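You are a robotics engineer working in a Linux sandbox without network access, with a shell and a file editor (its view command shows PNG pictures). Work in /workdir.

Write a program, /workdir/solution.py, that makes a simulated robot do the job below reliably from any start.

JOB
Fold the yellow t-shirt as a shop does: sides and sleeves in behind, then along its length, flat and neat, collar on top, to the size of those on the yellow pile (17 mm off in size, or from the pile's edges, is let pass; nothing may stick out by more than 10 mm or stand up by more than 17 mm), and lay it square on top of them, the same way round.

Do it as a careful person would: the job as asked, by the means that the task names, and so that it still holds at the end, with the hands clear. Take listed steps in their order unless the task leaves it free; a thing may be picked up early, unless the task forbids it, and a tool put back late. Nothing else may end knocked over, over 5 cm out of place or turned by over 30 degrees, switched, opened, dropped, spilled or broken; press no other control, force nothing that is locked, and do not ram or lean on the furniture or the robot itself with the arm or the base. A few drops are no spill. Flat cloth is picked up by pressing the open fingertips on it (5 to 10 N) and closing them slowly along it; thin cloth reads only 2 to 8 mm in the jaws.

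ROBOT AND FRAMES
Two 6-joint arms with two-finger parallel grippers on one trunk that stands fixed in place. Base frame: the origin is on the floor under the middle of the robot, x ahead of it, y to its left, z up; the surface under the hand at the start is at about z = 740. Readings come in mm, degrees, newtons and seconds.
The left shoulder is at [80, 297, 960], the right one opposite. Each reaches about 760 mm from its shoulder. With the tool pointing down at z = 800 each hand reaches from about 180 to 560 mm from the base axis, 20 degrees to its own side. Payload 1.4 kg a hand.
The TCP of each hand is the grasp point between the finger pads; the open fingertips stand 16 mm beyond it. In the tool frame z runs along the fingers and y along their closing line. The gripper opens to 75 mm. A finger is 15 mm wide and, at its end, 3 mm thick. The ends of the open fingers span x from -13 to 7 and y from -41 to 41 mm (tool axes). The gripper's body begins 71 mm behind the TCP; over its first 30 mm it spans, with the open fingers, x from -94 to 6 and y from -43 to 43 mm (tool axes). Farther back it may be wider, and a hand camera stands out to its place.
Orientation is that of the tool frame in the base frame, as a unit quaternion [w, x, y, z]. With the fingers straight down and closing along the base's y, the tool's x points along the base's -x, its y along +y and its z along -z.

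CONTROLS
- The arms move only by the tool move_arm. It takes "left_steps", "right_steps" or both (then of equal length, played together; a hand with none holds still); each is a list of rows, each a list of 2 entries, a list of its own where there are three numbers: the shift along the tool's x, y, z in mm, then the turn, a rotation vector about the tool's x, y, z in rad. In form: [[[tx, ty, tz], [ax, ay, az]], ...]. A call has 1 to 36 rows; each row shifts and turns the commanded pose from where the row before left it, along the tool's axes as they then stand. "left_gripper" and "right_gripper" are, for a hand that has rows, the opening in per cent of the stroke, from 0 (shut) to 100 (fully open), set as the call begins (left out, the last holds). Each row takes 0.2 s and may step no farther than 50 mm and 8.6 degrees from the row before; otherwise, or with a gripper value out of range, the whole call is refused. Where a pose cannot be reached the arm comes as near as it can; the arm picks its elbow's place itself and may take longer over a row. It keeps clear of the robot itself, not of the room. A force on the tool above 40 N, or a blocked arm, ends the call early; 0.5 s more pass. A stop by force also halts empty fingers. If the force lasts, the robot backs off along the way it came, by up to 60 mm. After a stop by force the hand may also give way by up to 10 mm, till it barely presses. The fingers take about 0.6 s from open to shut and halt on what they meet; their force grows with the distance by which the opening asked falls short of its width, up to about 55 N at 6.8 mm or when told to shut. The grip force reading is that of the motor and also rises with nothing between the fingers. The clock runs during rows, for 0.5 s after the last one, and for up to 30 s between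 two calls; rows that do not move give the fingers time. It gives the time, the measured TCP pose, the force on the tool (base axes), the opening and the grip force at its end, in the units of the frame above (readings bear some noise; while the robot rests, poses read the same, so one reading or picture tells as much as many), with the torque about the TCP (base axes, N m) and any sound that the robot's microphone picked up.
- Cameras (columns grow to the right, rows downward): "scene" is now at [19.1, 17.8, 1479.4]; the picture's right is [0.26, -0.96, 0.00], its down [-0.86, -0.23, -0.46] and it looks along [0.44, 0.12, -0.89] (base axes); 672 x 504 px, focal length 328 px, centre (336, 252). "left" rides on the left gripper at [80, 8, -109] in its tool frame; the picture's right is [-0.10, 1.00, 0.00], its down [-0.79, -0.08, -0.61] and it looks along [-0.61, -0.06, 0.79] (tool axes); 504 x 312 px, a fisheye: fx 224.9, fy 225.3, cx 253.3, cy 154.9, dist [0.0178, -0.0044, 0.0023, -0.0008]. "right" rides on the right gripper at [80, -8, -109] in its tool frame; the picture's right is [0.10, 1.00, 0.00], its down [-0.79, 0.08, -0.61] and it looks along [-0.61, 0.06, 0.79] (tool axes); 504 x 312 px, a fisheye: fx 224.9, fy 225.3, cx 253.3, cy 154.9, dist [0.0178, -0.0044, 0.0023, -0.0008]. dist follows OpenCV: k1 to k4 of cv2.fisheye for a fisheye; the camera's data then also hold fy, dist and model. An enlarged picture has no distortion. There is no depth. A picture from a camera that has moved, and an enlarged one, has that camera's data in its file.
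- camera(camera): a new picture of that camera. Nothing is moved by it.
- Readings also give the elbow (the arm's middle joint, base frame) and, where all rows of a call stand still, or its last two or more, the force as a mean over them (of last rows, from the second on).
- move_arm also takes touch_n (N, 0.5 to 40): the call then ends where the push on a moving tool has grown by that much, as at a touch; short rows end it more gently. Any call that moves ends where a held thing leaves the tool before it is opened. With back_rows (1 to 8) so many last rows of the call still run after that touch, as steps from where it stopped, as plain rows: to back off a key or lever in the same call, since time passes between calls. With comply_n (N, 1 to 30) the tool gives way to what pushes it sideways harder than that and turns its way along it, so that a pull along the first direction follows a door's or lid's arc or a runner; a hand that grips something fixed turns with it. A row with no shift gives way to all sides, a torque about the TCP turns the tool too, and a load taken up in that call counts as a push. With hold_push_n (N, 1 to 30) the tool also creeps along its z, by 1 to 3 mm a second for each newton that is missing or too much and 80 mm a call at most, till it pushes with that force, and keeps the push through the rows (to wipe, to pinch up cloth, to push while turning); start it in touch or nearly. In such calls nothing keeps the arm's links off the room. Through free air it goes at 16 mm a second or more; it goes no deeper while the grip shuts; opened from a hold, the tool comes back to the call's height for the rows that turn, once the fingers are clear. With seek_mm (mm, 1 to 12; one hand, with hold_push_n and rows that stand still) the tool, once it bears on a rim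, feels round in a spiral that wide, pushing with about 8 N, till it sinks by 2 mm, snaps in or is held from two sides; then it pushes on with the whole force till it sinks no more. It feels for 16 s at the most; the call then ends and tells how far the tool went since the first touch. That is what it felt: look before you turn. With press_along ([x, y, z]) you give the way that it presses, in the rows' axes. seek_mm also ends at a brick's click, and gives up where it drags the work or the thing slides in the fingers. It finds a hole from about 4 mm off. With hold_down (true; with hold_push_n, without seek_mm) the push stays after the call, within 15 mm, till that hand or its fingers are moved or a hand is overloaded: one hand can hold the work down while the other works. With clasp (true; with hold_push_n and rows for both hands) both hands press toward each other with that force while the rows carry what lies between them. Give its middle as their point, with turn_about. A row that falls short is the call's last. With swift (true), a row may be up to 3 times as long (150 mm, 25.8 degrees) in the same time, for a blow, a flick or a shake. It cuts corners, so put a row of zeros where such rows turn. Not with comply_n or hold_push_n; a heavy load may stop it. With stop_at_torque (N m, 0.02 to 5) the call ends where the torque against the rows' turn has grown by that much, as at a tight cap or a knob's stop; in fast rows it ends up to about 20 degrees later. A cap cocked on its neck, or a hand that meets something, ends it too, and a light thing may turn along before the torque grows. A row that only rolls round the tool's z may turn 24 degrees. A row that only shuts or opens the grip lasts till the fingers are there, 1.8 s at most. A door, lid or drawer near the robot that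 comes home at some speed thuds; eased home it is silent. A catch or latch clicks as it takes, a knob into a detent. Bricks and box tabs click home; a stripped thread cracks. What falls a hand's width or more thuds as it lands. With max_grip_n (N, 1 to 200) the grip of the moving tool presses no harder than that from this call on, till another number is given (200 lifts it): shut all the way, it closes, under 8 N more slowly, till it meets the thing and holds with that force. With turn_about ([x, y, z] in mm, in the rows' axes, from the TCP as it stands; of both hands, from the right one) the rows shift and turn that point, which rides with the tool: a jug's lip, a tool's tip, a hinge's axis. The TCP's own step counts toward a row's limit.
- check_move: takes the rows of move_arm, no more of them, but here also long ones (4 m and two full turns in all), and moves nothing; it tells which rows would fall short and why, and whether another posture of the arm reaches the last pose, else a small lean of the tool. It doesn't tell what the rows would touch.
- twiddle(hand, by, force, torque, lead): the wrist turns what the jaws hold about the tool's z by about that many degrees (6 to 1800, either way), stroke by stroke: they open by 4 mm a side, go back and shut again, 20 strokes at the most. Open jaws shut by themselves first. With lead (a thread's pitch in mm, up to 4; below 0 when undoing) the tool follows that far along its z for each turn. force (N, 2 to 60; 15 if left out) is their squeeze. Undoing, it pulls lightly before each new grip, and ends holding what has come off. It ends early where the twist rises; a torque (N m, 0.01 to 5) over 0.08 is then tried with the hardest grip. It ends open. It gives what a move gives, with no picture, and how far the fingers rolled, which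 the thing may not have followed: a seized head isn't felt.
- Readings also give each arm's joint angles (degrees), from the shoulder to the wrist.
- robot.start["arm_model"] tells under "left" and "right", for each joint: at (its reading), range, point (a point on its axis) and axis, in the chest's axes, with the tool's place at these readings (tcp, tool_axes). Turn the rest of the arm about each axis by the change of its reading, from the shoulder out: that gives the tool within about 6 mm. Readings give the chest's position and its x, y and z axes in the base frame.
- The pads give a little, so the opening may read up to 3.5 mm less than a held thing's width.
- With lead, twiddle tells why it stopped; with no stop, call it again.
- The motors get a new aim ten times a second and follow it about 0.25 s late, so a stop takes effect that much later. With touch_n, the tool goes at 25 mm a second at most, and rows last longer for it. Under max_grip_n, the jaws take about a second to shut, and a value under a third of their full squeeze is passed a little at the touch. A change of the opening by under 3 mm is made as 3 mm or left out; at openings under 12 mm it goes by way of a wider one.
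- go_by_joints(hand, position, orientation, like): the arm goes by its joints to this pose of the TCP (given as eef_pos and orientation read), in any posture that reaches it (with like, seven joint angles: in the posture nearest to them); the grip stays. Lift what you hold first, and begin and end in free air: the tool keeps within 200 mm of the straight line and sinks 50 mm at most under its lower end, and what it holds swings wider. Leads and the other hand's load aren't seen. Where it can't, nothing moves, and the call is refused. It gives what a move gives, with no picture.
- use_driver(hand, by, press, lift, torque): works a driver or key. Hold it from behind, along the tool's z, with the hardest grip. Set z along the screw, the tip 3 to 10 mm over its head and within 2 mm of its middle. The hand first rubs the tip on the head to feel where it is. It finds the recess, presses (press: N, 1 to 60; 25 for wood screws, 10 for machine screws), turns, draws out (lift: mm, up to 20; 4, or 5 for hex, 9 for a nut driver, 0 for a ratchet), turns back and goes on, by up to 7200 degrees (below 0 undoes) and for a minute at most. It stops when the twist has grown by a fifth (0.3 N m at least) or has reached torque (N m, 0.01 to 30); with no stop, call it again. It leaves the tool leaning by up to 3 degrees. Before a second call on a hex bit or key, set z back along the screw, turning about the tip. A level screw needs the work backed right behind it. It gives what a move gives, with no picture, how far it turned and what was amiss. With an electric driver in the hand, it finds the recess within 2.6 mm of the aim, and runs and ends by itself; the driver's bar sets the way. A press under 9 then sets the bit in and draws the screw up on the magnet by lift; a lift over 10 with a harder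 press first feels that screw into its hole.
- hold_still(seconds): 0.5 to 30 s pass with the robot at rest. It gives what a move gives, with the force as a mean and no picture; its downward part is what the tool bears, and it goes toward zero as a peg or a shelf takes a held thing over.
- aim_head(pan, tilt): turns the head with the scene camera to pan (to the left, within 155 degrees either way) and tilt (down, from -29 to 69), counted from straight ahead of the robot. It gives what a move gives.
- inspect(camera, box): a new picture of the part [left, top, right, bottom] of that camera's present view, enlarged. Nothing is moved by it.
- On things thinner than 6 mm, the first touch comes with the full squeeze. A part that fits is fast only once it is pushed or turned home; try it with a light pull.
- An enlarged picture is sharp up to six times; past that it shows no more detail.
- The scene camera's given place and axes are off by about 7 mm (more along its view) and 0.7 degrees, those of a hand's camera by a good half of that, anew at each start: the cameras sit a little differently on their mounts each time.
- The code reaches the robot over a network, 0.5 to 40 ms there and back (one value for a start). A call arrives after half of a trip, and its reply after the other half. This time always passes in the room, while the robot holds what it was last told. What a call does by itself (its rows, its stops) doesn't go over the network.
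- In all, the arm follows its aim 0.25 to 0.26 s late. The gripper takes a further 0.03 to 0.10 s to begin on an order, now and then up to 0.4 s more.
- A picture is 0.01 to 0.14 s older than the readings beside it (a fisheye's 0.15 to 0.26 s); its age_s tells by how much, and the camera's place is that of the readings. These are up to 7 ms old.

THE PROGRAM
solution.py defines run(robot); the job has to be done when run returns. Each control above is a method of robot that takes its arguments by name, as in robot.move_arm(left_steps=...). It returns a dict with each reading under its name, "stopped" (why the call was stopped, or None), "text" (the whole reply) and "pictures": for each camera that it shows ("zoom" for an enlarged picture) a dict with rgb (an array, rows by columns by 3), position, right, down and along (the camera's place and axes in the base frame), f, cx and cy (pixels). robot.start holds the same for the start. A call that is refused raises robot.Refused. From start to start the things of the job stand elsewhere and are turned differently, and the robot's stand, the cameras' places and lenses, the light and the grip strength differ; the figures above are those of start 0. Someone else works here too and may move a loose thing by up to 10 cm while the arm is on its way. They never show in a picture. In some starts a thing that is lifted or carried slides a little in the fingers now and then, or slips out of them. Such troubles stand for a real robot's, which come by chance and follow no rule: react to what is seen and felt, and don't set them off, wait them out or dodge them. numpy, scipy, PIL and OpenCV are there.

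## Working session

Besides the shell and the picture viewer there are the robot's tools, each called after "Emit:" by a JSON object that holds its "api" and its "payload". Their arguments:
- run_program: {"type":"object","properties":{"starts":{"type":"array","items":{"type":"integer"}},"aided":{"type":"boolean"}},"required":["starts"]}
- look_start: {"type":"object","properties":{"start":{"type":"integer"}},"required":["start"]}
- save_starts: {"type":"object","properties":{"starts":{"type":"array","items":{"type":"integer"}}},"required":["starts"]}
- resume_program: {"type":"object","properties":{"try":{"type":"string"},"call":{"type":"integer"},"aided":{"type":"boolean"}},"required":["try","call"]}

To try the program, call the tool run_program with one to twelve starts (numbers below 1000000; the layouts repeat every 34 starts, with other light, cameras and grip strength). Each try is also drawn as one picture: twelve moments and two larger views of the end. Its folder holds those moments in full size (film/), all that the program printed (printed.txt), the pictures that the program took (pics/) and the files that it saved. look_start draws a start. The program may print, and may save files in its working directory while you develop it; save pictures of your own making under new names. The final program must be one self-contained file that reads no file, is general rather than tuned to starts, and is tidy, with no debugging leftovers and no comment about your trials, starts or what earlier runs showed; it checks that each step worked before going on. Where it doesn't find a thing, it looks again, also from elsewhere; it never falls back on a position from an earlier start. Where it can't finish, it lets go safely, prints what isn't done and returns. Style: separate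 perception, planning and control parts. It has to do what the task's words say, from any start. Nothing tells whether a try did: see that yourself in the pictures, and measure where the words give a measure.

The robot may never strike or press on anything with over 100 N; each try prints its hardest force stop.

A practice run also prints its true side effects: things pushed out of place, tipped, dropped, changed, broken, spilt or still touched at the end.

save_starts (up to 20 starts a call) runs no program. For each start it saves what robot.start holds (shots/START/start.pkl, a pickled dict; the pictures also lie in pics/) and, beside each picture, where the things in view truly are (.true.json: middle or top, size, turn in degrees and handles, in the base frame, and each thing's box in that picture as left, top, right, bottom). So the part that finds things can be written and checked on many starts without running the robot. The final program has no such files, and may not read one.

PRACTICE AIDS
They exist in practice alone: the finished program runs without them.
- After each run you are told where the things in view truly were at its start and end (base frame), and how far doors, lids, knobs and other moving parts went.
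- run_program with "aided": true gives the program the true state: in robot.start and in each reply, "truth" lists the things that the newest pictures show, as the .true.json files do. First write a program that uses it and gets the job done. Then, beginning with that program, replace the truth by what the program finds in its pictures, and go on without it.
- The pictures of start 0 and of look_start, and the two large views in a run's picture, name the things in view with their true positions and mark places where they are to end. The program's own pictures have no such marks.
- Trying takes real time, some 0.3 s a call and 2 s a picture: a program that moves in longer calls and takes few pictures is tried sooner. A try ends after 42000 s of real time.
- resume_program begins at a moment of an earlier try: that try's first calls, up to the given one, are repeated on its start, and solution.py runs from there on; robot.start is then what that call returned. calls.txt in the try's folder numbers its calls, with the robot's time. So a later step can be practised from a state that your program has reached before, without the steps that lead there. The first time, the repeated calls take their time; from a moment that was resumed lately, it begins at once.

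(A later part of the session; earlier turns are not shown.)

```bash
cd /workdir/dev; cat f1.py | tail -n +421; cat f2.py
```

```text
            rows = (np.tile(basis[i], (2, 1))[:, :, None] * ways[:, None]).reshape(len(ways), -1)
            wanted = (np.tile(edge[j] - points[i], (2, 1)) * ways).sum(1)
            self.weights = np.linalg.solve(rows.T @ rows + 4 * np.eye(rows.shape[1]), rows.T @ wanted).reshape(-1, 2)
        self.fits = (gaps < 8).mean() > 0.72 and np.abs(self.weights[1:]).max() < 3.5
        hem, collar = self.at((0, 0)), self.at((430, 0))
        self.frame = Frame(hem, guess.angle + wrap(bearing(collar - hem) - guess.angle))
        note(f"{stage.name}: shift {guess.local(hem)} {self.frame.angle - guess.angle:.1f} share {(gaps < 8).mean():.2f} strain {np.abs(self.weights[1:]).max():.1f} at {self.frame.put(OPEN_MIDDLE)} {self.frame.angle:.1f}")
        keep(stage.name, view, self.frame, [self.at(along_outline(stage.outline, 10))])

    def _basis(self, points):
        bumps = np.exp(-((points[..., None, :] - self.KNOTS) ** 2).sum(-1) / (2 * 110 ** 2))
        return np.concatenate([np.ones_like(points[..., :1]), (points - (220, 0)) / 200, bumps], -1) * self.FREEDOM

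    def at(self, points):
        points = np.asarray(points, float)
        return self.guess.put(points + self._basis(points) @ self.weights)


class FoldedShirt(Shirt):
    """A shirt with both sides folded in: its frame runs along them."""

    def __init__(self, stage, view, mask, guess):
        super().__init__(stage, view, mask)
        length = stage.outline[:, 0].max()
        frame = Frame.through((length / 2, 0), GRID.xy[mask].mean(0), guess.angle)
        for _ in range(3):
            slope, offset = np.mean([line_fit(*self.side_edge(frame, side, (20, length - 45))) for side in (1, -1)], 0)
            frame = frame.moved((0, offset), np.degrees(np.arctan(slope)))
            frame = frame.moved((np.median(self.end_edge(frame, -1, (-70, 70))[1]), 0))
        self.frame = Frame(frame.origin, wrap(frame.angle))
        self.sides = {side: self.side_edge(frame, side, (10, length - 35)) for side in (1, -1)}
        self.collar_end = self.end_edge(frame, 1, (-85, 85))
        self.length = np.percentile(self.collar_end[1], 95)
        self.width = np.median(self.sides[1][1]) - np.median(self.sides[-1][1])
        self.fits = abs(self.length - length) < 50 and abs(self.width - FOLDED_WIDTH) < 40
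        ring = frame.local(GRID.contour(mask))
        self.rim = np.c_[ring, outward_normals(ring, 5)][::2]
        note(f"{stage.name}: at {frame.origin} {frame.angle:.1f} shift {guess.local(frame.origin)} {frame.angle - guess.angle:.1f} left {self.sides[1][1][::int(length / 10)]} right {self.sides[-1][1][::int(length / 10)]} end {self.length:.0f} width {self.width:.0f} {self.collar_end[1][::17]}")
        keep(stage.name, view, frame, [frame.put(stage.outline)], z=view.z, u=(-40, length + 30), v=(-150, 150))

    def side_at(self, side, u):
        return float(np.interp(u, *self.sides[side]))


class Packet(FoldedShirt):
    """The fully folded shirt. Where its edges don't stand out, it is followed by its print."""

    PRINT_U, PRINT_V = (6, 170), (-57, 58)

    def __init__(self, stage, view, mask, guess):
        super().__init__(stage, view, mask, guess)
        # A thick thing seen at a slant looks larger than it is; two heights together leave its true outline.
        self.field = GRID.distance(mask & View(view.camera, view.z - 4).cloth & View(view.camera, view.z + 4).cloth)
        self.template = self._print(view.camera, ink(view.camera.rgb), self.frame, TABLE_Z + PRINT_HEIGHT, 0)

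    def _print(self, camera, image, frame, z, margin):
        u, v = (np.arange(a - margin, b + margin, GRID.CELL) for a, b in (self.PRINT_U, self.PRINT_V))
        pixels = camera.pixels(frame.at(*np.meshgrid(u, v, indexing="ij")), z)
        return cv2.GaussianBlur(cv2.remap(image, pixels, None, cv2.INTER_LINEAR), (0, 0), 1.2)

    def find_print(self, camera, guess, reach=45, turn=24):
        """The shirt's frame on the pile as its print tells it, or None."""
        image, found = ink(camera.rgb), []
        for angle in np.arange(-turn, turn + 1, 1.5):
            frame = guess.moved((0, 0), angle, FOLDED_MIDDLE)
            seen = self._print(camera, image, frame, PILE_TOP_Z + PRINT_HEIGHT, reach)
            scores = np.nan_to_num(cv2.matchTemplate(seen, self.template, cv2.TM_CCOEFF_NORMED))
            _, score, _, place = cv2.minMaxLoc(scores)
            found.append((score, frame.angle, *frame.put(np.array(place[::-1]) * GRID.CELL - reach + FOLDED_MIDDLE)))
        found = np.array(found)
        _, angle, *middle = np.average(found, 0, np.exp((found[:, 0] - found[:, 0].max()) / 0.015))
        note(f"  print {guess.local(middle) - FOLDED_MIDDLE} {angle - guess.angle:.1f} score {found[:, 0].max():.2f}")
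        return Frame.through(FOLDED_MIDDLE, middle, angle) if found[:, 0].max() > 0.45 else None

    def find_on_pile(self, camera, bare, guess):
        """The shirt's frame on the pile, seen from above, or None. `bare` is the distance field of the pile alone.

        The print gives a first idea; then the outlines of shirt and pile together have to make the one that is seen.
        """
        printed = self.find_print(camera, guess)
        if printed is None:
            return None
        rays = edge_rays(camera)
        heights = np.interp(printed.local(camera.hit(rays, PILE_TOP_Z + 12))[:, 0], (150, 215), (PRINT_HEIGHT - 2, 7))
        edge = printed.local(camera.hit(rays, PILE_TOP_Z + heights)) - FOLDED_MIDDLE
        to_pile = GRID.sample(bare, camera.hit(rays, PILE_RIM_Z))
        near = np.nonzero((np.minimum(to_pile, GRID.sample(self.field, self.frame.put(edge + FOLDED_MIDDLE))) < 25)
                          & (to_pile > -8))[0]
        if len(near) < 100:
            return printed
        edge, to_pile = edge[near[::len(near) // 100]], to_pile[near[::len(near) // 100]]
        steps = np.arange(-20, 21, 2.0)
        moves = np.stack(np.meshgrid(steps, steps, steps[::2] / 2), -1).reshape(-1, 3)
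        (u, v), (cos, sin) = np.moveaxis(edge - moves[:, None, :2], -1, 0), direction(moves[:, 2:])
        points = np.stack([u * cos + v * sin, v * cos - u * sin], -1)
        gaps = np.minimum(GRID.sample(self.field, self.frame.put(points + FOLDED_MIDDLE)), to_pile)
        costs = 12 * np.log1p((gaps / 4) ** 2).mean(1) + ((moves / (7, 7, 4)) ** 2).sum(1) / 2
        move = np.average(moves, 0, np.exp(costs.min() - costs))
        note(f"  union {move} cost {costs.min():.1f} overhang {np.percentile(to_pile, [50, 90, 98])}")
        return printed.moved(move[:2], move[2], FOLDED_MIDDLE)


@dataclass(eq=False)
class Stage:
    """A stage of the folding: the shirt's outline, the height at which it shows, and how it is measured."""
    name: str
    outline: np.ndarray
    z: float
    kind: type


OPEN = Stage("open", OPEN_OUTLINE, TABLE_Z + 2, SpreadShirt)
FLAPPED = Stage("folded on one side", FLAPPED_OUTLINE, TABLE_Z + 2, SpreadShirt)
STRIP = Stage("folded on both sides", rectangle(0, 430, FOLDED_WIDTH / 2), TABLE_Z + 6, FoldedShirt)
PACKET = Stage("folded", rectangle(0, 225, FOLDED_WIDTH / 2), TABLE_Z + 14, Packet)


def follow_edges(view, mask, rim, guess, reach, turn):
    """The frame in which the rim (u, v, outward normal) lies on the cloth's edge, or None. The robot may hide some."""
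    bright = view.render(brightness(view.camera.rgb, 1.0))
    dark = ndimage.binary_dilation(bright < 0.5 * np.percentile(bright[mask], 25), iterations=3) & ~mask
    field, dark, points, normals = GRID.distance(mask), dark.astype(np.float32), rim[:, :2], rim[:, 2:]

    def place(x):
        return guess.moved(x[:2], x[2], points.mean(0))

    def gaps(x):
        hidden = GRID.sample(dark, place(x).put(points + 5 * normals)) > 0.5
        return np.where(hidden, 4.0, GRID.sample(field, place(x).put(points)))

    def fit(x, width):
        return least_squares(gaps, x, loss="cauchy", f_scale=width, x_scale=[1, 1, 0.6], max_nfev=15)

    shifts = (-0.6 * reach, 0, 0.6 * reach)
    starts = sorted(((du, dv, angle) for du in shifts for dv in shifts for angle in (-turn / 2, turn / 2)),
                    key=lambda x: np.minimum(np.abs(gaps(x)), 25).sum())
    x = fit(min((fit(x, 6) for x in starts[:3]), key=lambda result: result.cost).x, 2.5).x
    note(f"  edges {x} share {(np.abs(gaps(x)) < 3.5).mean():.2f}")
    sound = (np.abs(gaps(x)) < 3.5).mean() > 0.35 and np.hypot(*x[:2]) < 1.6 * reach and abs(x[2]) < 2 * turn
    return place(x) if sound else None


class Eyes:
    """Finds the shirt and the pile with the scene camera."""

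    AIMS = ((-10, 60), (-24, 64), (4, 56), (-10, 60))      # of the head: pan and tilt

    def __init__(self, robot):
        self.robot, self.scene, self.pile, self.pile_view = robot, None, None, None
        self.alarmed = False

    def close_up(self, polygon, z):
        """An enlarged picture of the polygon."""
        pixels, size = self.scene.pixels(polygon, z), np.array(self.scene.rgb.shape[1::-1])
        half = min((np.ptp(pixels, axis=0) / size).max(), 1) * size / 2
        middle = np.clip((pixels.max(0) + pixels.min(0)) / 2, half, size - half)
        box = [int(x) for x in np.r_[middle - half, middle + half]]
        return Camera(self.robot.inspect(camera="scene", box=box)["pictures"]["zoom"])

    def _view(self, polygon, z):
        return View(self.close_up(polygon, z), z, polygon)

    def _off_pile(self):
        return True if self.pile is None else ~GRID.fill(self.pile.put(rectangle(-14, 234, 106)))

    def glimpse(self, stage, guess):
        """The patch of cloth that lies where the shirt is guessed to be."""
        around = rectangle(-60, stage.outline[:, 0].max() + 60, 300 if stage.kind is SpreadShirt else 200)
        view = self._view(guess.put(around), stage.z)
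        return Shirt(stage, view, view.patch(guess.put(stage.outline), self._off_pile()))

    def _measure(self, stage, guess):
        """The shirt near the guess, if it lies there as it should at this stage; else None."""
        seen = self.glimpse(stage, guess)
        fullness = GRID.area(seen.mask) / abs(signed_area(stage.outline))
        note(f"  area {fullness:.2f} whole {seen.view.shows_all_of(seen.mask)}")
        if not (0.72 < fullness < 1.25 and seen.view.shows_all_of(seen.mask)):
            return None
        shirt = stage.kind(stage, seen.view, seen.mask, guess)
        return shirt if shirt.fits else None

    def search(self, stages):
        """Look all over the table for the pile, and for the shirt at one of the (stage, angles)."""
        for pan, tilt in self.AIMS:
            self.robot.aim_head(pan=pan, tilt=tilt)
            self.scene = Camera(self.robot.camera(camera="scene")["pictures"]["scene"])
            for stage, angles in stages:
                rough = match_outline((View(self.scene, stage.z).cloth & self._off_pile()) - 0.5, stage.outline, angles)
                pile = find_pile(View(self.scene, PILE_RIM_Z), rough.put(stage.outline))
                note(f"SEARCH {stage.name} aim {pan} rough {rough.origin} {rough.angle:.0f} pile {pile and (pile.put(PILE_MIDDLE), round(pile.angle, 1))}")
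                self.pile = pile or self.pile
                shirt = self.pile and self._measure(stage, rough)
                if shirt:
                    return shirt
        raise Setback("the shirt can't be found lying flat" if self.pile else "the pile can't be found")

    def find(self, places):
        """The shirt at one of the (stage, frame), or wherever else it has got to."""
        for stage, frame in places:
            shirt = self._measure(stage, frame)
            if shirt:
                return shirt
        return self.search([(stage, frame.angle + np.arange(-40, 41, 4)) for stage, frame in places])

    def measure_pile(self, packet):
        """Look closely at the pile. Gives False if it isn't where it was, after searching for it."""
        self.pile_view = self._view(self.pile.put(rectangle(-120, 350, 220)), PILE_RIM_Z)
        pile = find_pile(self.pile_view, packet.frame.put(rectangle(0, packet.length, packet.width / 2 + 5)))
        note(f"PILE {pile and (pile.put((108, 0)), round(pile.angle, 1))}")
        if pile is None:
            self.search([(PACKET, [packet.frame.angle])])
        self.pile = pile or self.pile
        return pile is not None

    def check_unmoved(self, view):
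        """Make sure that no cloth has come to lie where the view showed none. Twice in a row, it is only the light."""
        bare = view.seen & GRID.fill(view.polygon) & (GRID.distance(view.cloth) > 8)
        new = ndimage.binary_opening(self._view(view.polygon, view.z).cloth & bare, iterations=2)
        note(f"  new cloth {GRID.area(new):.0f}")
        self.alarmed = GRID.area(new) > 1500 and not self.alarmed
        if self.alarmed:
            raise Setback("something on the table has been moved")

    def follow(self, shirt, part, guess, reach, turn):
        """The frame of a folded shirt that is being pulled, from a part of its rim that is on the table; or None."""
        rim = shirt.rim[part(*shirt.rim[:, :2].T)]
        view = self._view(guess.put(rim[:, :2].mean(0) + rectangle(-160, 160, 160)), shirt.stage.z)
        mask = view.patch(guess.put(rim[:, :2].mean(0) + rectangle(-50, 50, 50)))
        found = follow_edges(view, mask, rim, guess, reach, turn) if mask.any() else None
        keep("follow", view, guess, [(found or guess).put(rim[i:i + 1, :2]) for i in range(0, len(rim), 2)], z=view.z, u=(-90, 330), v=(-190, 190))
        return found


# ---------------------------------------------------------------- planning: the arms

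HANDS = ("left", "right")
OTHER = {"left": "right", "right": "left"}
SIDE = {"left": 1, "right": -1}
UP = np.array([0.0, 0.0, 1.0])
TIP, TIP_HALF_WIDTH = np.array([-2.0, 0.0, 16.0]), 8.0      # the middle of the fingers' ends, in tool axes
JOINT_LIMITS = np.radians([[-130, 130], [-60, 105], [34, 152], [-81, 81], [12, 168], [-112, 112]])
JOINT_STEP = 0.25                                           # the most that a joint turns in one row
# Balls (link, x, y, z, radius) that hold an arm: upper arm, forearm, wrist and hand, each in its own axes.
ARM_BALLS = np.array([[0, 0, 0, 0, 50], [0, 65, 0, 2, 44], [0, 132, 0, 0, 50], [0, 201, 0, 0, 48], [0, 280, 0, 2, 60],
                      [1, 61, 0, 26, 46], [1, 31, 0, 58, 85], [1, 115, 0, 10, 40], [1, 162, 0, 0, 30],
                      [1, 211, 0, 18, 42], [1, 250, 0, -22, 39], [2, 14, 0, -2, 49], [2, 96, 0, 24, 35],
                      [3, 85, 0, -118, 18], [3, 40, 0, -115, 10], [3, -85, 53, -64, 15], [3, -85, -53, -64, 15],
                      [3, -46, 0, -159, 32], [3, -44, 0, -100, 35], [3, -15, 45, -48, 15], [3, -15, -45, -48, 15],
                      [3, -3, 30, 0, 10], [3, -3, -30, 0, 10]])
# Balls (x, y, z, radius; tool axes) that must stay off the table: the camera, the gripper's body and the wrist.
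HAND_BALLS = np.array([[80, 0, -109, 27], [40, 0, -115, 12], [-88, 37, -80, 10], [-88, -37, -80, 10],
                       [0, 37, -80, 10], [0, -37, -80, 10], [-44, 0, -140, 45], [-44, 0, -205, 52]], float)
ARM_GAP, PLATE_GAP, SHOULDER_GAP = 38.0, 18.0, 68.0       # the last from the shoulder's upright axis


def quaternion_matrix(q):
    return Rot.from_quat([q[1], q[2], q[3], q[0]]).as_matrix()


def cross(a, b):
    return a[..., [1, 2, 0]] * b[..., [2, 0, 1]] - a[..., [2, 0, 1]] * b[..., [1, 2, 0]]


def ball_gaps(a, b):
    return np.linalg.norm(a[:, None] - b[None], axis=2) - ARM_BALLS[:, 4, None] - ARM_BALLS[:, 4]


@dataclass
class Goal:
    """Where the fingertips are to be, and how the hand should stand.

    The jaws close across the heading. Lean points the fingers along the heading; tilt raises the left finger.
    Slack 0 holds tilt and heading fast, slack 1 lets them yield to the reach; the lean always yields.
    A firm goal (1) keeps an edge that was pinched at this lean pointing along the heading, whatever else yields.
    All of the hand but the fingers stays over the floor.
    """
    tip: np.ndarray
    heading: float
    lean: float = 0.0
    tilt: float = 0.0
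    slack: float = 0.0
    floor: float = TABLE_Z
    firm: float = 0.0

    def toward(self, other, share):
        return Goal(*(a + (b - a) * share for a, b in zip(astuple(self), astuple(other))))

    def but(self, shift=(0, 0, 0), **changes):
        return replace(self, tip=self.tip + np.asarray(shift, float), **changes)

    def rows_to(self, other, step):
        """How many rows the way to the other goal takes, at this many mm a row."""
        turn = np.abs(np.subtract(astuple(other)[1:4], astuple(self)[1:4])).max()
        return max(1, int(np.ceil(max(np.linalg.norm(other.tip - self.tip) / step, turn / 6) - 0.05)))


class Chain:
    """One arm's joints and links."""

    JOINTS = [0, 1, 3, 4, 5, 6]

    def __init__(self, start, hand):
        model = start["arm_model"][hand]
        chest_axes, chest = np.array(start["chest axes"]), np.array(start["chest position"])
        self.zero = np.radians(np.array(model["at"])[self.JOINTS])
        self.points = np.array(model["point"])[self.JOINTS] @ chest_axes + chest
        axes = np.array(model["axis"])[self.JOINTS] @ chest_axes
        self.axes = axes / np.linalg.norm(axes, axis=1, keepdims=True)
        self.tcp = np.array(start[hand + "_eef_pos"], float)
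        self.tool = quaternion_matrix(start[hand + "_orientation"])
        self.side, self.base = SIDE[hand], self.points[0, :2]
        self.shoulder = np.array([[*self.base, PLATE[1, 2]], [*self.base, PLATE[1, 2] + 120]])
        self.shift, self.offsets = np.zeros(3), np.zeros(6)      # of the true arm from the one that is read

    def forward(self, q, shift=0.0):
        """TCP, tool axes, and a point on and the axis of each joint."""
        turn, place, points, axes = np.eye(3), np.zeros(3) + shift, [], []
        for axis, point, angle in zip(self.axes, self.points, q - self.zero):
            points.append(turn @ point + place)
            axes.append(turn @ axis)
            turn = turn @ cv2.Rodrigues(axis * angle)[0]
            place = points[-1] - turn @ point
        return turn @ self.tcp + place, turn @ self.tool, np.array(points), np.array(axes)

    def tip(self, q):
        tcp, tool, _, _ = self.forward(q, self.shift)
        return tcp + tool @ TIP - UP * TIP_HALF_WIDTH * abs(tool[2, 0])

    def goal(self, q, like):
        """The goal that this posture fulfils, otherwise like the given one."""
        tool = self.forward(q)[1]
        heading = like.heading + wrap(np.degrees(np.arctan2(-tool[0, 1], tool[1, 1])) - like.heading)
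        return replace(like, tip=self.tip(q), heading=heading, lean=np.degrees(np.arctan2(-tool[2, 0], -tool[2, 2])),
                       tilt=np.degrees(np.arcsin(tool[2, 1])))

    def balls(self, q):
        """The centres of the ARM_BALLS, as the robot itself reckons them."""
        tcp, tool, points, axes = self.forward(q - self.offsets)
        along = np.diff(points[1:5], axis=0)
        along /= np.linalg.norm(along, axis=1, keepdims=True)
        frames = np.r_[np.stack([along, np.tile(axes[1], (3, 1)), cross(along, axes[1])], -1), [tool]]
        link = ARM_BALLS[:, 0]
        return np.r_[points[1:4], [tcp]][link] + np.einsum("kij,kj->ki", frames[link], ARM_BALLS[:, 1:4])

    def _goal_misses(self, q, goal):
        """Pairs of a weighted miss and its slope: of the fingertips' place, the hand's stance, and the floor."""
        tcp, tool, points, axes = self.forward(q, self.shift)
        end = tcp + tool @ TIP
        yield from zip((end - UP * TIP_HALF_WIDTH * abs(tool[2, 0]) - goal.tip) / 0.3, cross(axes, end - points).T / 0.3)
        ahead, left = np.r_[direction(goal.heading), 0], np.r_[direction(goal.heading + 90), 0]
        tilt, lean = np.radians(goal.tilt), np.radians(goal.lean)
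        upright = UP * np.cos(tilt) - left * np.sin(tilt)
        if goal.firm > 0.5:
            edge = tool[:, 2] * np.sin(lean) - tool[:, 0] * np.cos(lean)
            right_angles = (tool[:, 1], upright, 6), (edge, left, 1), (edge, UP, 5)
        else:
            right_angles = ((tool[:, 1], upright, 0.7 + 14 * goal.slack), (tool[:, 1], ahead, 3 + 12 * goal.slack),
                            (tool[:, 2], ahead * np.cos(lean) + upright * np.sin(lean), 15))
        for axis, normal, give in right_angles:
            yield axis @ normal / np.radians(give), cross(axes, axis) @ normal / np.radians(give)
        centres = tcp + HAND_BALLS[:, :3] @ tool.T
        for centre, room in zip(centres, centres[:, 2] - goal.floor - HAND_BALLS[:, 3] - 10):
            if room < 0:
                yield room, cross(axes, centre - points) @ UP

    def _robot_misses(self, q, other, before, caution):
        """Pairs of a weighted miss and its slope: of the joints' limits, and the gaps to the trunk and the other arm."""
        beyond = q - self.offsets - np.clip(q - self.offsets, *(JOINT_LIMITS + caution * np.radians([3, -3])).T)
        if before is not None:
            beyond += q - np.clip(q, before - JOINT_STEP, before + JOINT_STEP)
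        yield from zip(beyond / 0.005, np.diag(beyond != 0) / 0.005)
        tcp, _, points, axes = self.forward(q, self.shift)
        if other is None and tcp[0] > 360:
            return
        own = self.balls(q)
        for box, gap in (PLATE, PLATE_GAP), (self.shoulder, SHOULDER_GAP):
            ways = own - np.clip(own, *box)
            ways[~ways.any(1)] = (1e-3, 0, 0)
            rooms = np.linalg.norm(ways, axis=1) - ARM_BALLS[:, 4] - gap - 8 * caution
            for i in np.nonzero((rooms < 0) & (ARM_BALLS[:, 0] == 3))[0]:
                yield rooms[i], cross(axes, own[i] - points) @ ways[i] / np.linalg.norm(ways[i])
        if other is not None:
            rooms = ball_gaps(own, other) - ARM_GAP - 12 * caution
            for i in np.nonzero(rooms.min(1) < 0)[0]:
                way, moving = own[i] - other[rooms[i].argmin()], np.arange(6) < (2, 3, 4, 6)[ARM_BALLS[i, 0]]
                yield rooms[i].min() / 2, cross(axes, own[i] - points) @ way / np.linalg.norm(way) * moving / 2

    def _rough_posture(self, goal):
        toward = bearing(goal.tip[:2] - self.base)
        roll = np.clip(wrap(goal.heading - toward), -105, 105)
        return np.radians([toward * np.sign(self.axes[0, 2]), 35, 95, 40, 90, roll * self.side])

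    def solve(self, goal, q=None, other=None, before=None, caution=0):
        """The posture that best meets the goal, and its cost (under 10 is good).

        It keeps clear of the other arm's balls, the more so with caution, and within a row of the posture before.
        """
        q, damping, step = self._rough_posture(goal) if q is None else q, 2.0, np.ones(6)
        for _ in range(60):
            pairs = [*self._goal_misses(q, goal), *self._robot_misses(q, other, before, caution)]
            misses, slopes = map(np.array, zip(*pairs))
            if np.abs(step).max() < 3e-4:
                break
            step = -np.linalg.solve(slopes.T @ slopes + damping * np.eye(6), slopes.T @ misses)
            step *= min(1.0, 0.15 / (np.abs(step).max() + 1e-12))
            q, damping = q + step, damping * 1.18
        return q, float(misses @ misses)

    def cost(self, goals):
        """How hard it is to meet these goals one after the other."""
        q, total = None, 0.0
        for goal in goals:
            q, cost = self.solve(goal, q)
            total += cost
        return total


def solve_both(chains, goals, postures, steady=False, caution=0):
    """The postures with those of the hands that have goals renewed, clear of each other. Steady: within one row."""
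    before, postures = postures if steady else {}, dict(postures)
    for hand, goal in goals.items():
        postures[hand], cost = chains[hand].solve(goal, postures.get(hand), None, before.get(hand), caution)
        hard(cost, hand, goal, postures[hand])
    for turn in range(4):
        balls = {hand: chains[hand].balls(postures[hand]) for hand in HANDS}
        if ball_gaps(*balls.values()).min() > ARM_GAP - 4 + 12 * caution:
            break
        for i, (hand, goal) in enumerate(goals.items()):
            clear, _ = chains[hand].solve(goal, postures[hand], balls[OTHER[hand]], before.get(hand), caution)
            halfway = len(goals) > 1 and turn == i == 0
            postures[hand] = (clear + postures[hand]) / 2 if halfway else clear
            balls[hand] = chains[hand].balls(postures[hand])
    return postures
```

```bash
cd /workdir/runs; cat 030_start1200/log.txt | cut -c1-260 | head -150
```

```text
  TRUTH top 748 centre [444, 75, 742] corners [[204, -79, 742], [545, -183, 743], [572, 321, 743], [222, 253, 742]] neck [647, 64, 742] own [[222, 253, 742], [204, -79, 742], [545, -183, 743], [572, 321, 743]]
  SLAB top ([317, -292, 771], 30, 0)
  SLAB bottom ([323, -287, 750], 27, 0)
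SEARCH open aim -10 rough [208.5  76.4] -4 pile (array([ 307.7, -298.6]), 29.3)
  area 1.00 whole True
open: shift [3.3 1.9] 0.3 share 1.00 strain 0.2 at [427.5  64.1] -3.7
  hold left (30, 135) cost 0 heading 60
  hold right (362, -165) cost 0 heading 40
  new cloth 0
  left sees: change [-4.3 -0.3 10.9] [-3.1  0.3 -3.5] share 0.61 n 419 surprise 11
  right sees: change [ -7.6 -14.5 -11.5] [-1.5  4.2  0.1] share 0.98 n 637 surprise 5
[press 2 []] t=19.6 real=168 gap=286
    l tip=[248.6 209.2 754.3] e=[-1.3 -0.6 14.3] h/l/t=58/5/-0 F=14.4 o=39.8
    r tip=[ 556.4 -109.5  735.7] e=[-5.2 -1.1 -4.3] h/l/t=40/19/0 F=11.3 o=40.2
  left touch: off 11.3
  right touch: off -7.3
  landed {'left': (array([1.6, 1.1, 4.9]), 2.0, 6.0), 'right': (array([-10.1,  -0.7,  -3.9]), 3.1, 10.7)}
  ASTRAY [('left', array([ 5.8,  1.6, 25.8]))]
[laid] t=29.1 real=594 gap=156
    l tip=[593.6 362.  755.4] e=[ 8.6 -1.2  9.4] h/l/t=-19/13/1 F=1.1 o=2.0
    r tip=[321.5  14.  746.1] e=[1.4 0.5 0.1] h/l/t=-40/20/0 F=0.9 o=2.7
  ASTRAY [('left', array([20.1,  0.8, 39.3]))]
  ASTRAY [('left', array([-14.2,   0.4, -13.6]))]
  TRUTH top 769 centre [455, 175, 744] corners [[246, 12, 743], [560, 1, 742], [600, 393, 746], [285, 355, 753]] neck [505, -10, 742] own [[600, 393, 746], [285, 355, 753], [256, 5, 743], [684, 188, 742]]
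  area 0.79 whole True
open: shift [17.2 -6.5] 1.8 share 0.77 strain 1.2 at [472. 148.] -82.2
  new cloth 0
  left sees: change [-2.  -6.3 -7.4] [-0.7  1.1 -0.8] share 0.53 n 312 surprise 17
  right sees: change [ 3.7 -4.  -3. ] [-0.7 -0.5 -0.4] share 0.96 n 887 surprise 8
[press 7 []] t=55.1 real=736 gap=124
    l tip=[347.3 325.1 738.6] e=[-8.8 -1.9 -1.4] h/l/t=98/12/1 F=11.5 o=39.8
    r tip=[402.9 -20.5 736.5] e=[1.7 1.7 1.5] h/l/t=97/12/-0 F=7.4 o=39.8
  left touch: off -4.4
  right touch: off -6.5
  landed {'left': (array([-3.9, -2.8, -2.4]), 0.0, 7.8), 'right': (array([ 2. ,  0.7, -3.8]), 3.1, 8.5)}
  MISSED ['left']
  SHORT [('left ', "row 1 (row 1: the arm can't take that pose from this posture; short by 0.0 mm and 4.0 degrees)")]
[press 2 []] t=63.2 real=1016 gap=125
    l tip=[351.2 326.  739.8] e=[-4.9 -0.9 -0.2] h/l/t=97/12/1 F=11.1 o=48.0
  left touch: off -3.2
  landed {'left': (array([ 2.9, -0.6, -1.8]), 2.0, 9.7)}
[laid] t=78.1 real=1442 gap=113
    l tip=[711.2 154.4 754.5] e=[ 0.9 -4.   0.5] h/l/t=32/49/-11 F=1.1 o=2.0
    r tip=[454.8 -99.2 753.8] e=[ 0.9  4.6 -0.2] h/l/t=46/13/0 F=0.9 o=3.1
  TRUTH top 772 centre [485, 98, 748] corners [[325, 72, 751], [461, -108, 741], [737, 199, 752], [448, 324, 747]] neck [395, -73, 742] own [[541, 323, 742], [657, 239, 744], [393, 45, 764], [336, 140, 741]]
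  area 0.85 whole True
folded on one side: shift [  5.  -22.8] 4.9 share 0.82 strain 1.2 at [524.1  70.1] -130.1
  new cloth 0
  left sees: change [-5.9 -0.8 -8.9] [ 1.1  1.2 -0.2] share 0.71 n 403 surprise 8
  right sees: change [ 1.  -3.2 -3.6] [-0.4 -0.2  0.1] share 0.84 n 670 surprise 4
  ASTRAY [('right', array([ -5.5,  -7.1, -21.2]))]
[press 12 []] t=105.0 real=1656 gap=59
    l tip=[534.5 307.8 731.8] e=[-1.9  3.1  1.8] h/l/t=51/8/1 F=9.0 o=42.5
    r tip=[328.  139.7 735.2] e=[1.  1.4 5.2] h/l/t=50/8/-2 F=7.2 o=42.9
  left touch: off -11.2
  right touch: off -7.8
  landed {'left': (array([-1.1,  0.1, -7.7]), 2.3, 8.3), 'right': (array([ 5.2, -3.8, -4.1]), 2.3, 8.3)}
  TRUTH top 772 centre [482, 101, 747] corners [[315, 89, 744], [461, -108, 742], [729, 209, 750], [452, 327, 748]] neck [393, -70, 742] own [[546, 319, 741], [647, 245, 744], [393, 50, 759], [336, 143, 741]]
  far edge moved [-12.  -9.  -8.  -4.  -3.  -1.  -2.   0.   0.]
  far edge moved [-12.  -9.  -8.  -4.  -3.  -1.  -2.   0.   0.]
[laid] t=110.5 real=1791 gap=70
    l tip=[591.7 263.6 762.5] e=[ 3.9  3.9 -1.5] h/l/t=51/12/-1 F=0.7 o=2.3
    r tip=[433.5  30.7 776.5] e=[ -5.8  -8.2 -13.5] h/l/t=50/6/0 F=-0.4 o=2.3
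  TRUTH top 784 centre [489, 98, 750] corners [[334, 43, 757], [460, -106, 742], [722, 217, 748], [490, 298, 743]] neck [393, -68, 742] own [[577, 293, 750], [638, 251, 744], [394, 51, 748], [424, 70, 770]]
  area 0.99 whole True
folded on both sides: at [632.1 253.6] -127.0 shift [  4.3 -35.1] 4.7 left [ 98. 100. 100. 102. 101. 102.  99.  98.  94.] right [ -60. -110. -125. -107.  -99.  -89.  -95. -106. -104.] end 417 width 200 [372. 387. 399. 417. 413. 411. 409. 409. 408. 405.]
  new cloth 0
  left sees: change [ 0.   2.  -1.8] [ 0.2  0.5 -0. ] share 0.23 n 137 surprise 0
  right sees: change [4.4 5.  0.9] [ 0.2 -1.6  0.9] share 0.33 n 180 surprise 11
[press 12 []] t=136.8 real=2014 gap=31
    l tip=[361.3 -12.9 749.7] e=[ 7.8 -4.4  7.7] h/l/t=-43/48/6 F=8.1 o=54.2
    r tip=[ 453.9 -103.7  733.9] e=[-0.2 -4.3  2.9] h/l/t=133/26/-2 F=7.1 o=53.8
  left touch: off 4.7
  right touch: off -10.1
  landed {'left': (array([10.8,  1.3,  1.1]), 2.7, 8.4), 'right': (array([11.3,  2.1, -7.2]), 3.5, 13.1)}
  TRUTH top 954 centre [287, 27, 823] corners [[170, 52, 918], [247, -121, 922], [510, -28, 744], [343, 220, 742]] neck [229, -41, 920] own [[414, 183, 747], [464, 52, 744], [244, 50, 900], [244, 75, 865]]
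[laid] t=150.6 real=2531 gap=31
    l tip=[440.1 122.5 792.2] e=[ 2.6 -6.2 -2.8] h/l/t=-66/38/-0 F=0.5 o=2.7
    r tip=[495.8   7.1 790.1] e=[-0.2  9.  -4.9] h/l/t=117/30/-1 F=-0.2 o=3.5
  TRUTH top 798 centre [396, 71, 754] corners [[272, 153, 752], [357, -78, 753], [547, 35, 771], [334, 226, 744]] neck [483, 71, 761] own [[414, 184, 748], [464, 51, 744], [474, 17, 745], [313, 133, 778]]
  area 1.15 whole True
folded: at [286.3  66.6] -6.4 shift [20.3 77.1] -31.7 left [124. 145. 135. 125. 117. 109. 101.  91.  67.] right [ -12.  -57.  -96. -139. -135. -125. -117. -107.  -95.] end 273 width 228 [209. 218. 208. 242. 270. 272. 241. 218. 200. 184.]
PILE (array([ 306.4, -299.8]), 29.2)
  right sees: change [-1.   4.6  5. ] [ 1.2 -0.2  0.1] share 0.75 n 273 surprise 17
  direct 1 4.4
  direct -1 2225.7
PLAN Slide {'corner': 1, 'at': 54.2, 'cost': 1.3, 'miss': 0.6, 'slip': array([11.4, 11.8, 11.7,  9.8,  8.2,  7.1]), 'bows': array([0., 0.]), 'over': 0.0} to [366.9 -38.3] 19
  new cloth 0
  right sees: change [ 2.1 -9.3 -5.2] [-1.2  0.7 -0.8] share 0.62 n 486 surprise 12
[press 2 []] t=176.5 real=2741 gap=314
    r tip=[330.4 -23.5 745.2] e=[-0.8 -3.3 -0.1] h/l/t=-6/10/13 F=11.6 o=53.4
  landed {'right': (array([-1.4, -1.1, -6.2]), 4.7, 11.9)}
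[laid] t=180.6 real=2905 gap=394
    r tip=[ 340.9 -138.1  752.2] e=[ 2.5 -2.4 -1.9] h/l/t=16/8/18 F=-0.1 o=4.7
  TRUTH top 790 centre [367, -32, 753] corners [[222, -22, 749], [392, -174, 746], [522, 12, 761], [244, 86, 749]] neck [449, 7, 763] own [[336, 81, 742], [437, -21, 744], [460, -47, 745], [266, -10, 778]]
  area 1.15 whole True
folded: at [229.9  28.4] -28.1 shift [  4.6 108.1] -47.3 left [ 58.  68.  78.  83.  83.  98. 103. 101. 101.] right [ -49.  -66.  -75.  -81.  -84.  -91. -100. -103. -100.] end 285 width 168 [246. 254. 262. 268. 274. 278. 283. 281. 266. 270.]
  area 1.15 whole False
SEARCH folded aim -10 rough [263.8  -7.1] -21 pile (array([ 307.9, -298.4]), 29.2)
  area 1.15 whole True
folded: at [231.   30.2] -28.6 shift [-44.   23.3] -7.8 left [ 56.  68.  77.  82.  80.  97. 103. 101. 102.] right [ -51.  -67.  -76.  -83.  -86.  -92. -101. -103. -101.] end 284 width 168 [247. 255. 262. 268. 274. 279. 283. 284. 266. 269.]
SEARCH folded aim -10 rough [268.2   9. ] -26 pile (array([ 307.9, -298.4]), 29.2)
  area 1.15 whole True
folded: at [231.7  30.2] -28.7 shift [-42.1   2.8] -2.3 left [ 56.  67.  77.  82.  82.  98. 102. 101. 101.] right [ -52.  -68.  -77.  -84.  -86.  -93. -101. -103. -101.] end 284 width 168 [246. 253. 261. 268. 272. 277. 282. 284. 264. 269.]
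SEARCH folded aim -24 rough [263.8  -7.1] -21 pile (array([ 306.2, -298.5]), 29.2)
  area 1.15 whole True
folded: at [229.9  30. ] -28.6 shift [-44.8  22.7] -7.9 left [ 57.  67.  77.  81.  82.  98. 103. 101. 101.] right [ -52.  -67.  -76.  -83.  -85.  -92. -101. -104. -101.] end 285 width 168 [246. 254. 262. 268. 274. 279. 283. 282. 265. 269.]
SEARCH folded aim -24 rough [262.2   9. ] -26 pile (array([ 306.2, -298.5]), 29.2)
  area 1.14 whole True
folded: at [230.   29.8] -28.6 shift [-38.1   4.4] -2.2 left [ 57.  67.  77.  82.  80.  98. 103. 101. 101.] right [ -52.  -68.  -76.  -83.  -86.  -92. -101. -104. -101.] end 284 width 167 [246. 254. 261. 268. 274. 278. 283. 282. 265. 268.]
SEARCH folded aim 4 rough [269.8  -7.1] -21 pile (array([ 309.6, -298.4]), 29.0)
  area 1.15 whole True
folded: at [231.7  31.1] -28.5 shift [-49.2  22.2] -7.8 left [ 57.  67.  77.  82.  81.  96. 102. 101. 101.] right [ -49.  -68.  -76.  -83.  -85.  -91. -100. -104. -101.] end 286 width 168 [247. 255. 262. 269. 274. 279. 283. 285. 267. 270.]
SEARCH folded aim 4 rough [268.2   9. ] -26 pile (array([ 309.6, -298.4]), 29.0)
  area 1.15 whole True
folded: at [232.5  31. ] -28.7 shift [-41.8   3.9] -2.3 left [ 57.  67.  77.  82.  81.  97. 102. 100. 102.] right [ -50.  -68.  -77.  -84.  -85.  -92. -101. -104. -101.] end 285 width 168 [246. 254. 261. 267. 274. 279. 282. 284. 265. 269.]
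SEARCH folded aim -10 rough [263.8  -7.1] -21 pile (array([ 308.2, -298.6]), 29.2)
  area 1.15 whole True
folded: at [231.   30.3] -28.6 shift [-43.9  23.4] -7.8 left [ 58.  68.  77.  82.  82.  97. 102. 101. 102.] right [ -51.  -68.  -76.  -83.  -86.  -91. -101. -103. -102.] end 284 width 168 [246. 255. 262. 268. 274. 278. 283. 284. 266. 269.]
SEARCH folded aim -10 rough [268.2   9. ] -26 pile (array([ 308.2, -298.6]), 29.2)
  area 1.15 whole True
folded: at [230.7  30.5] -28.6 shift [-43.1   2.6] -2.2 left [ 56.  68.  76.  82.  80.  97. 102. 100. 102.] right [ -50.  -68.  -76.  -83.  -86.  -92. -101. -103. -101.] end 285 width 168 [247. 255. 262. 269. 273. 280. 284. 281. 266. 269.]
```

```bash
cd /workdir/dev; cat tops.py; python3 tops.py 030 strip1 200; cp /tmp/a.png /tmp/strip.png; python3 tops.py 030 packet1 260; cp /tmp/a.png /tmp/packet.png; python3 tops.py 030 flap1 300; cp /tmp/a.png /tmp/flap.png
```

```text
import sys,glob,os,numpy as np,cv2
from viz import sheet
from PIL import Image
# tops.py RUN names(comma) width [starts]
runs=sorted(glob.glob(f'/workdir/runs/{sys.argv[1]}_start*'),key=lambda p:int(p.split('start')[-1].split('_')[0]))
if len(sys.argv)>4: runs=[r for r in runs if r.split('start')[-1] in sys.argv[4].split(',')]
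names=sys.argv[2].split(','); w=int(sys.argv[3]); ims=[]
runs=[r for r in runs if any(os.path.exists(f'{r}/top_{n}.png') for n in names)]
for r in runs:
    for n in names:
        f=f'{r}/top_{n}.png'
        i=np.array(Image.open(f).convert('RGB')) if os.path.exists(f) else np.zeros((560,560,3),np.uint8)
        i=cv2.resize(i,(w,int(w*i.shape[0]/i.shape[1])),interpolation=cv2.INTER_AREA); cv2.putText(i,r.split('start')[-1]+':'+n,(3,14),0,.5,(255,255,255),2); cv2.putText(i,r.split('start')[-1]+':'+n,(3,14),0,.5,(0,0,0),1); ims.append(i)
cols=max(1,1700//w//len(names))*len(names)
sheet(ims,'/tmp/a.png',cols)
```

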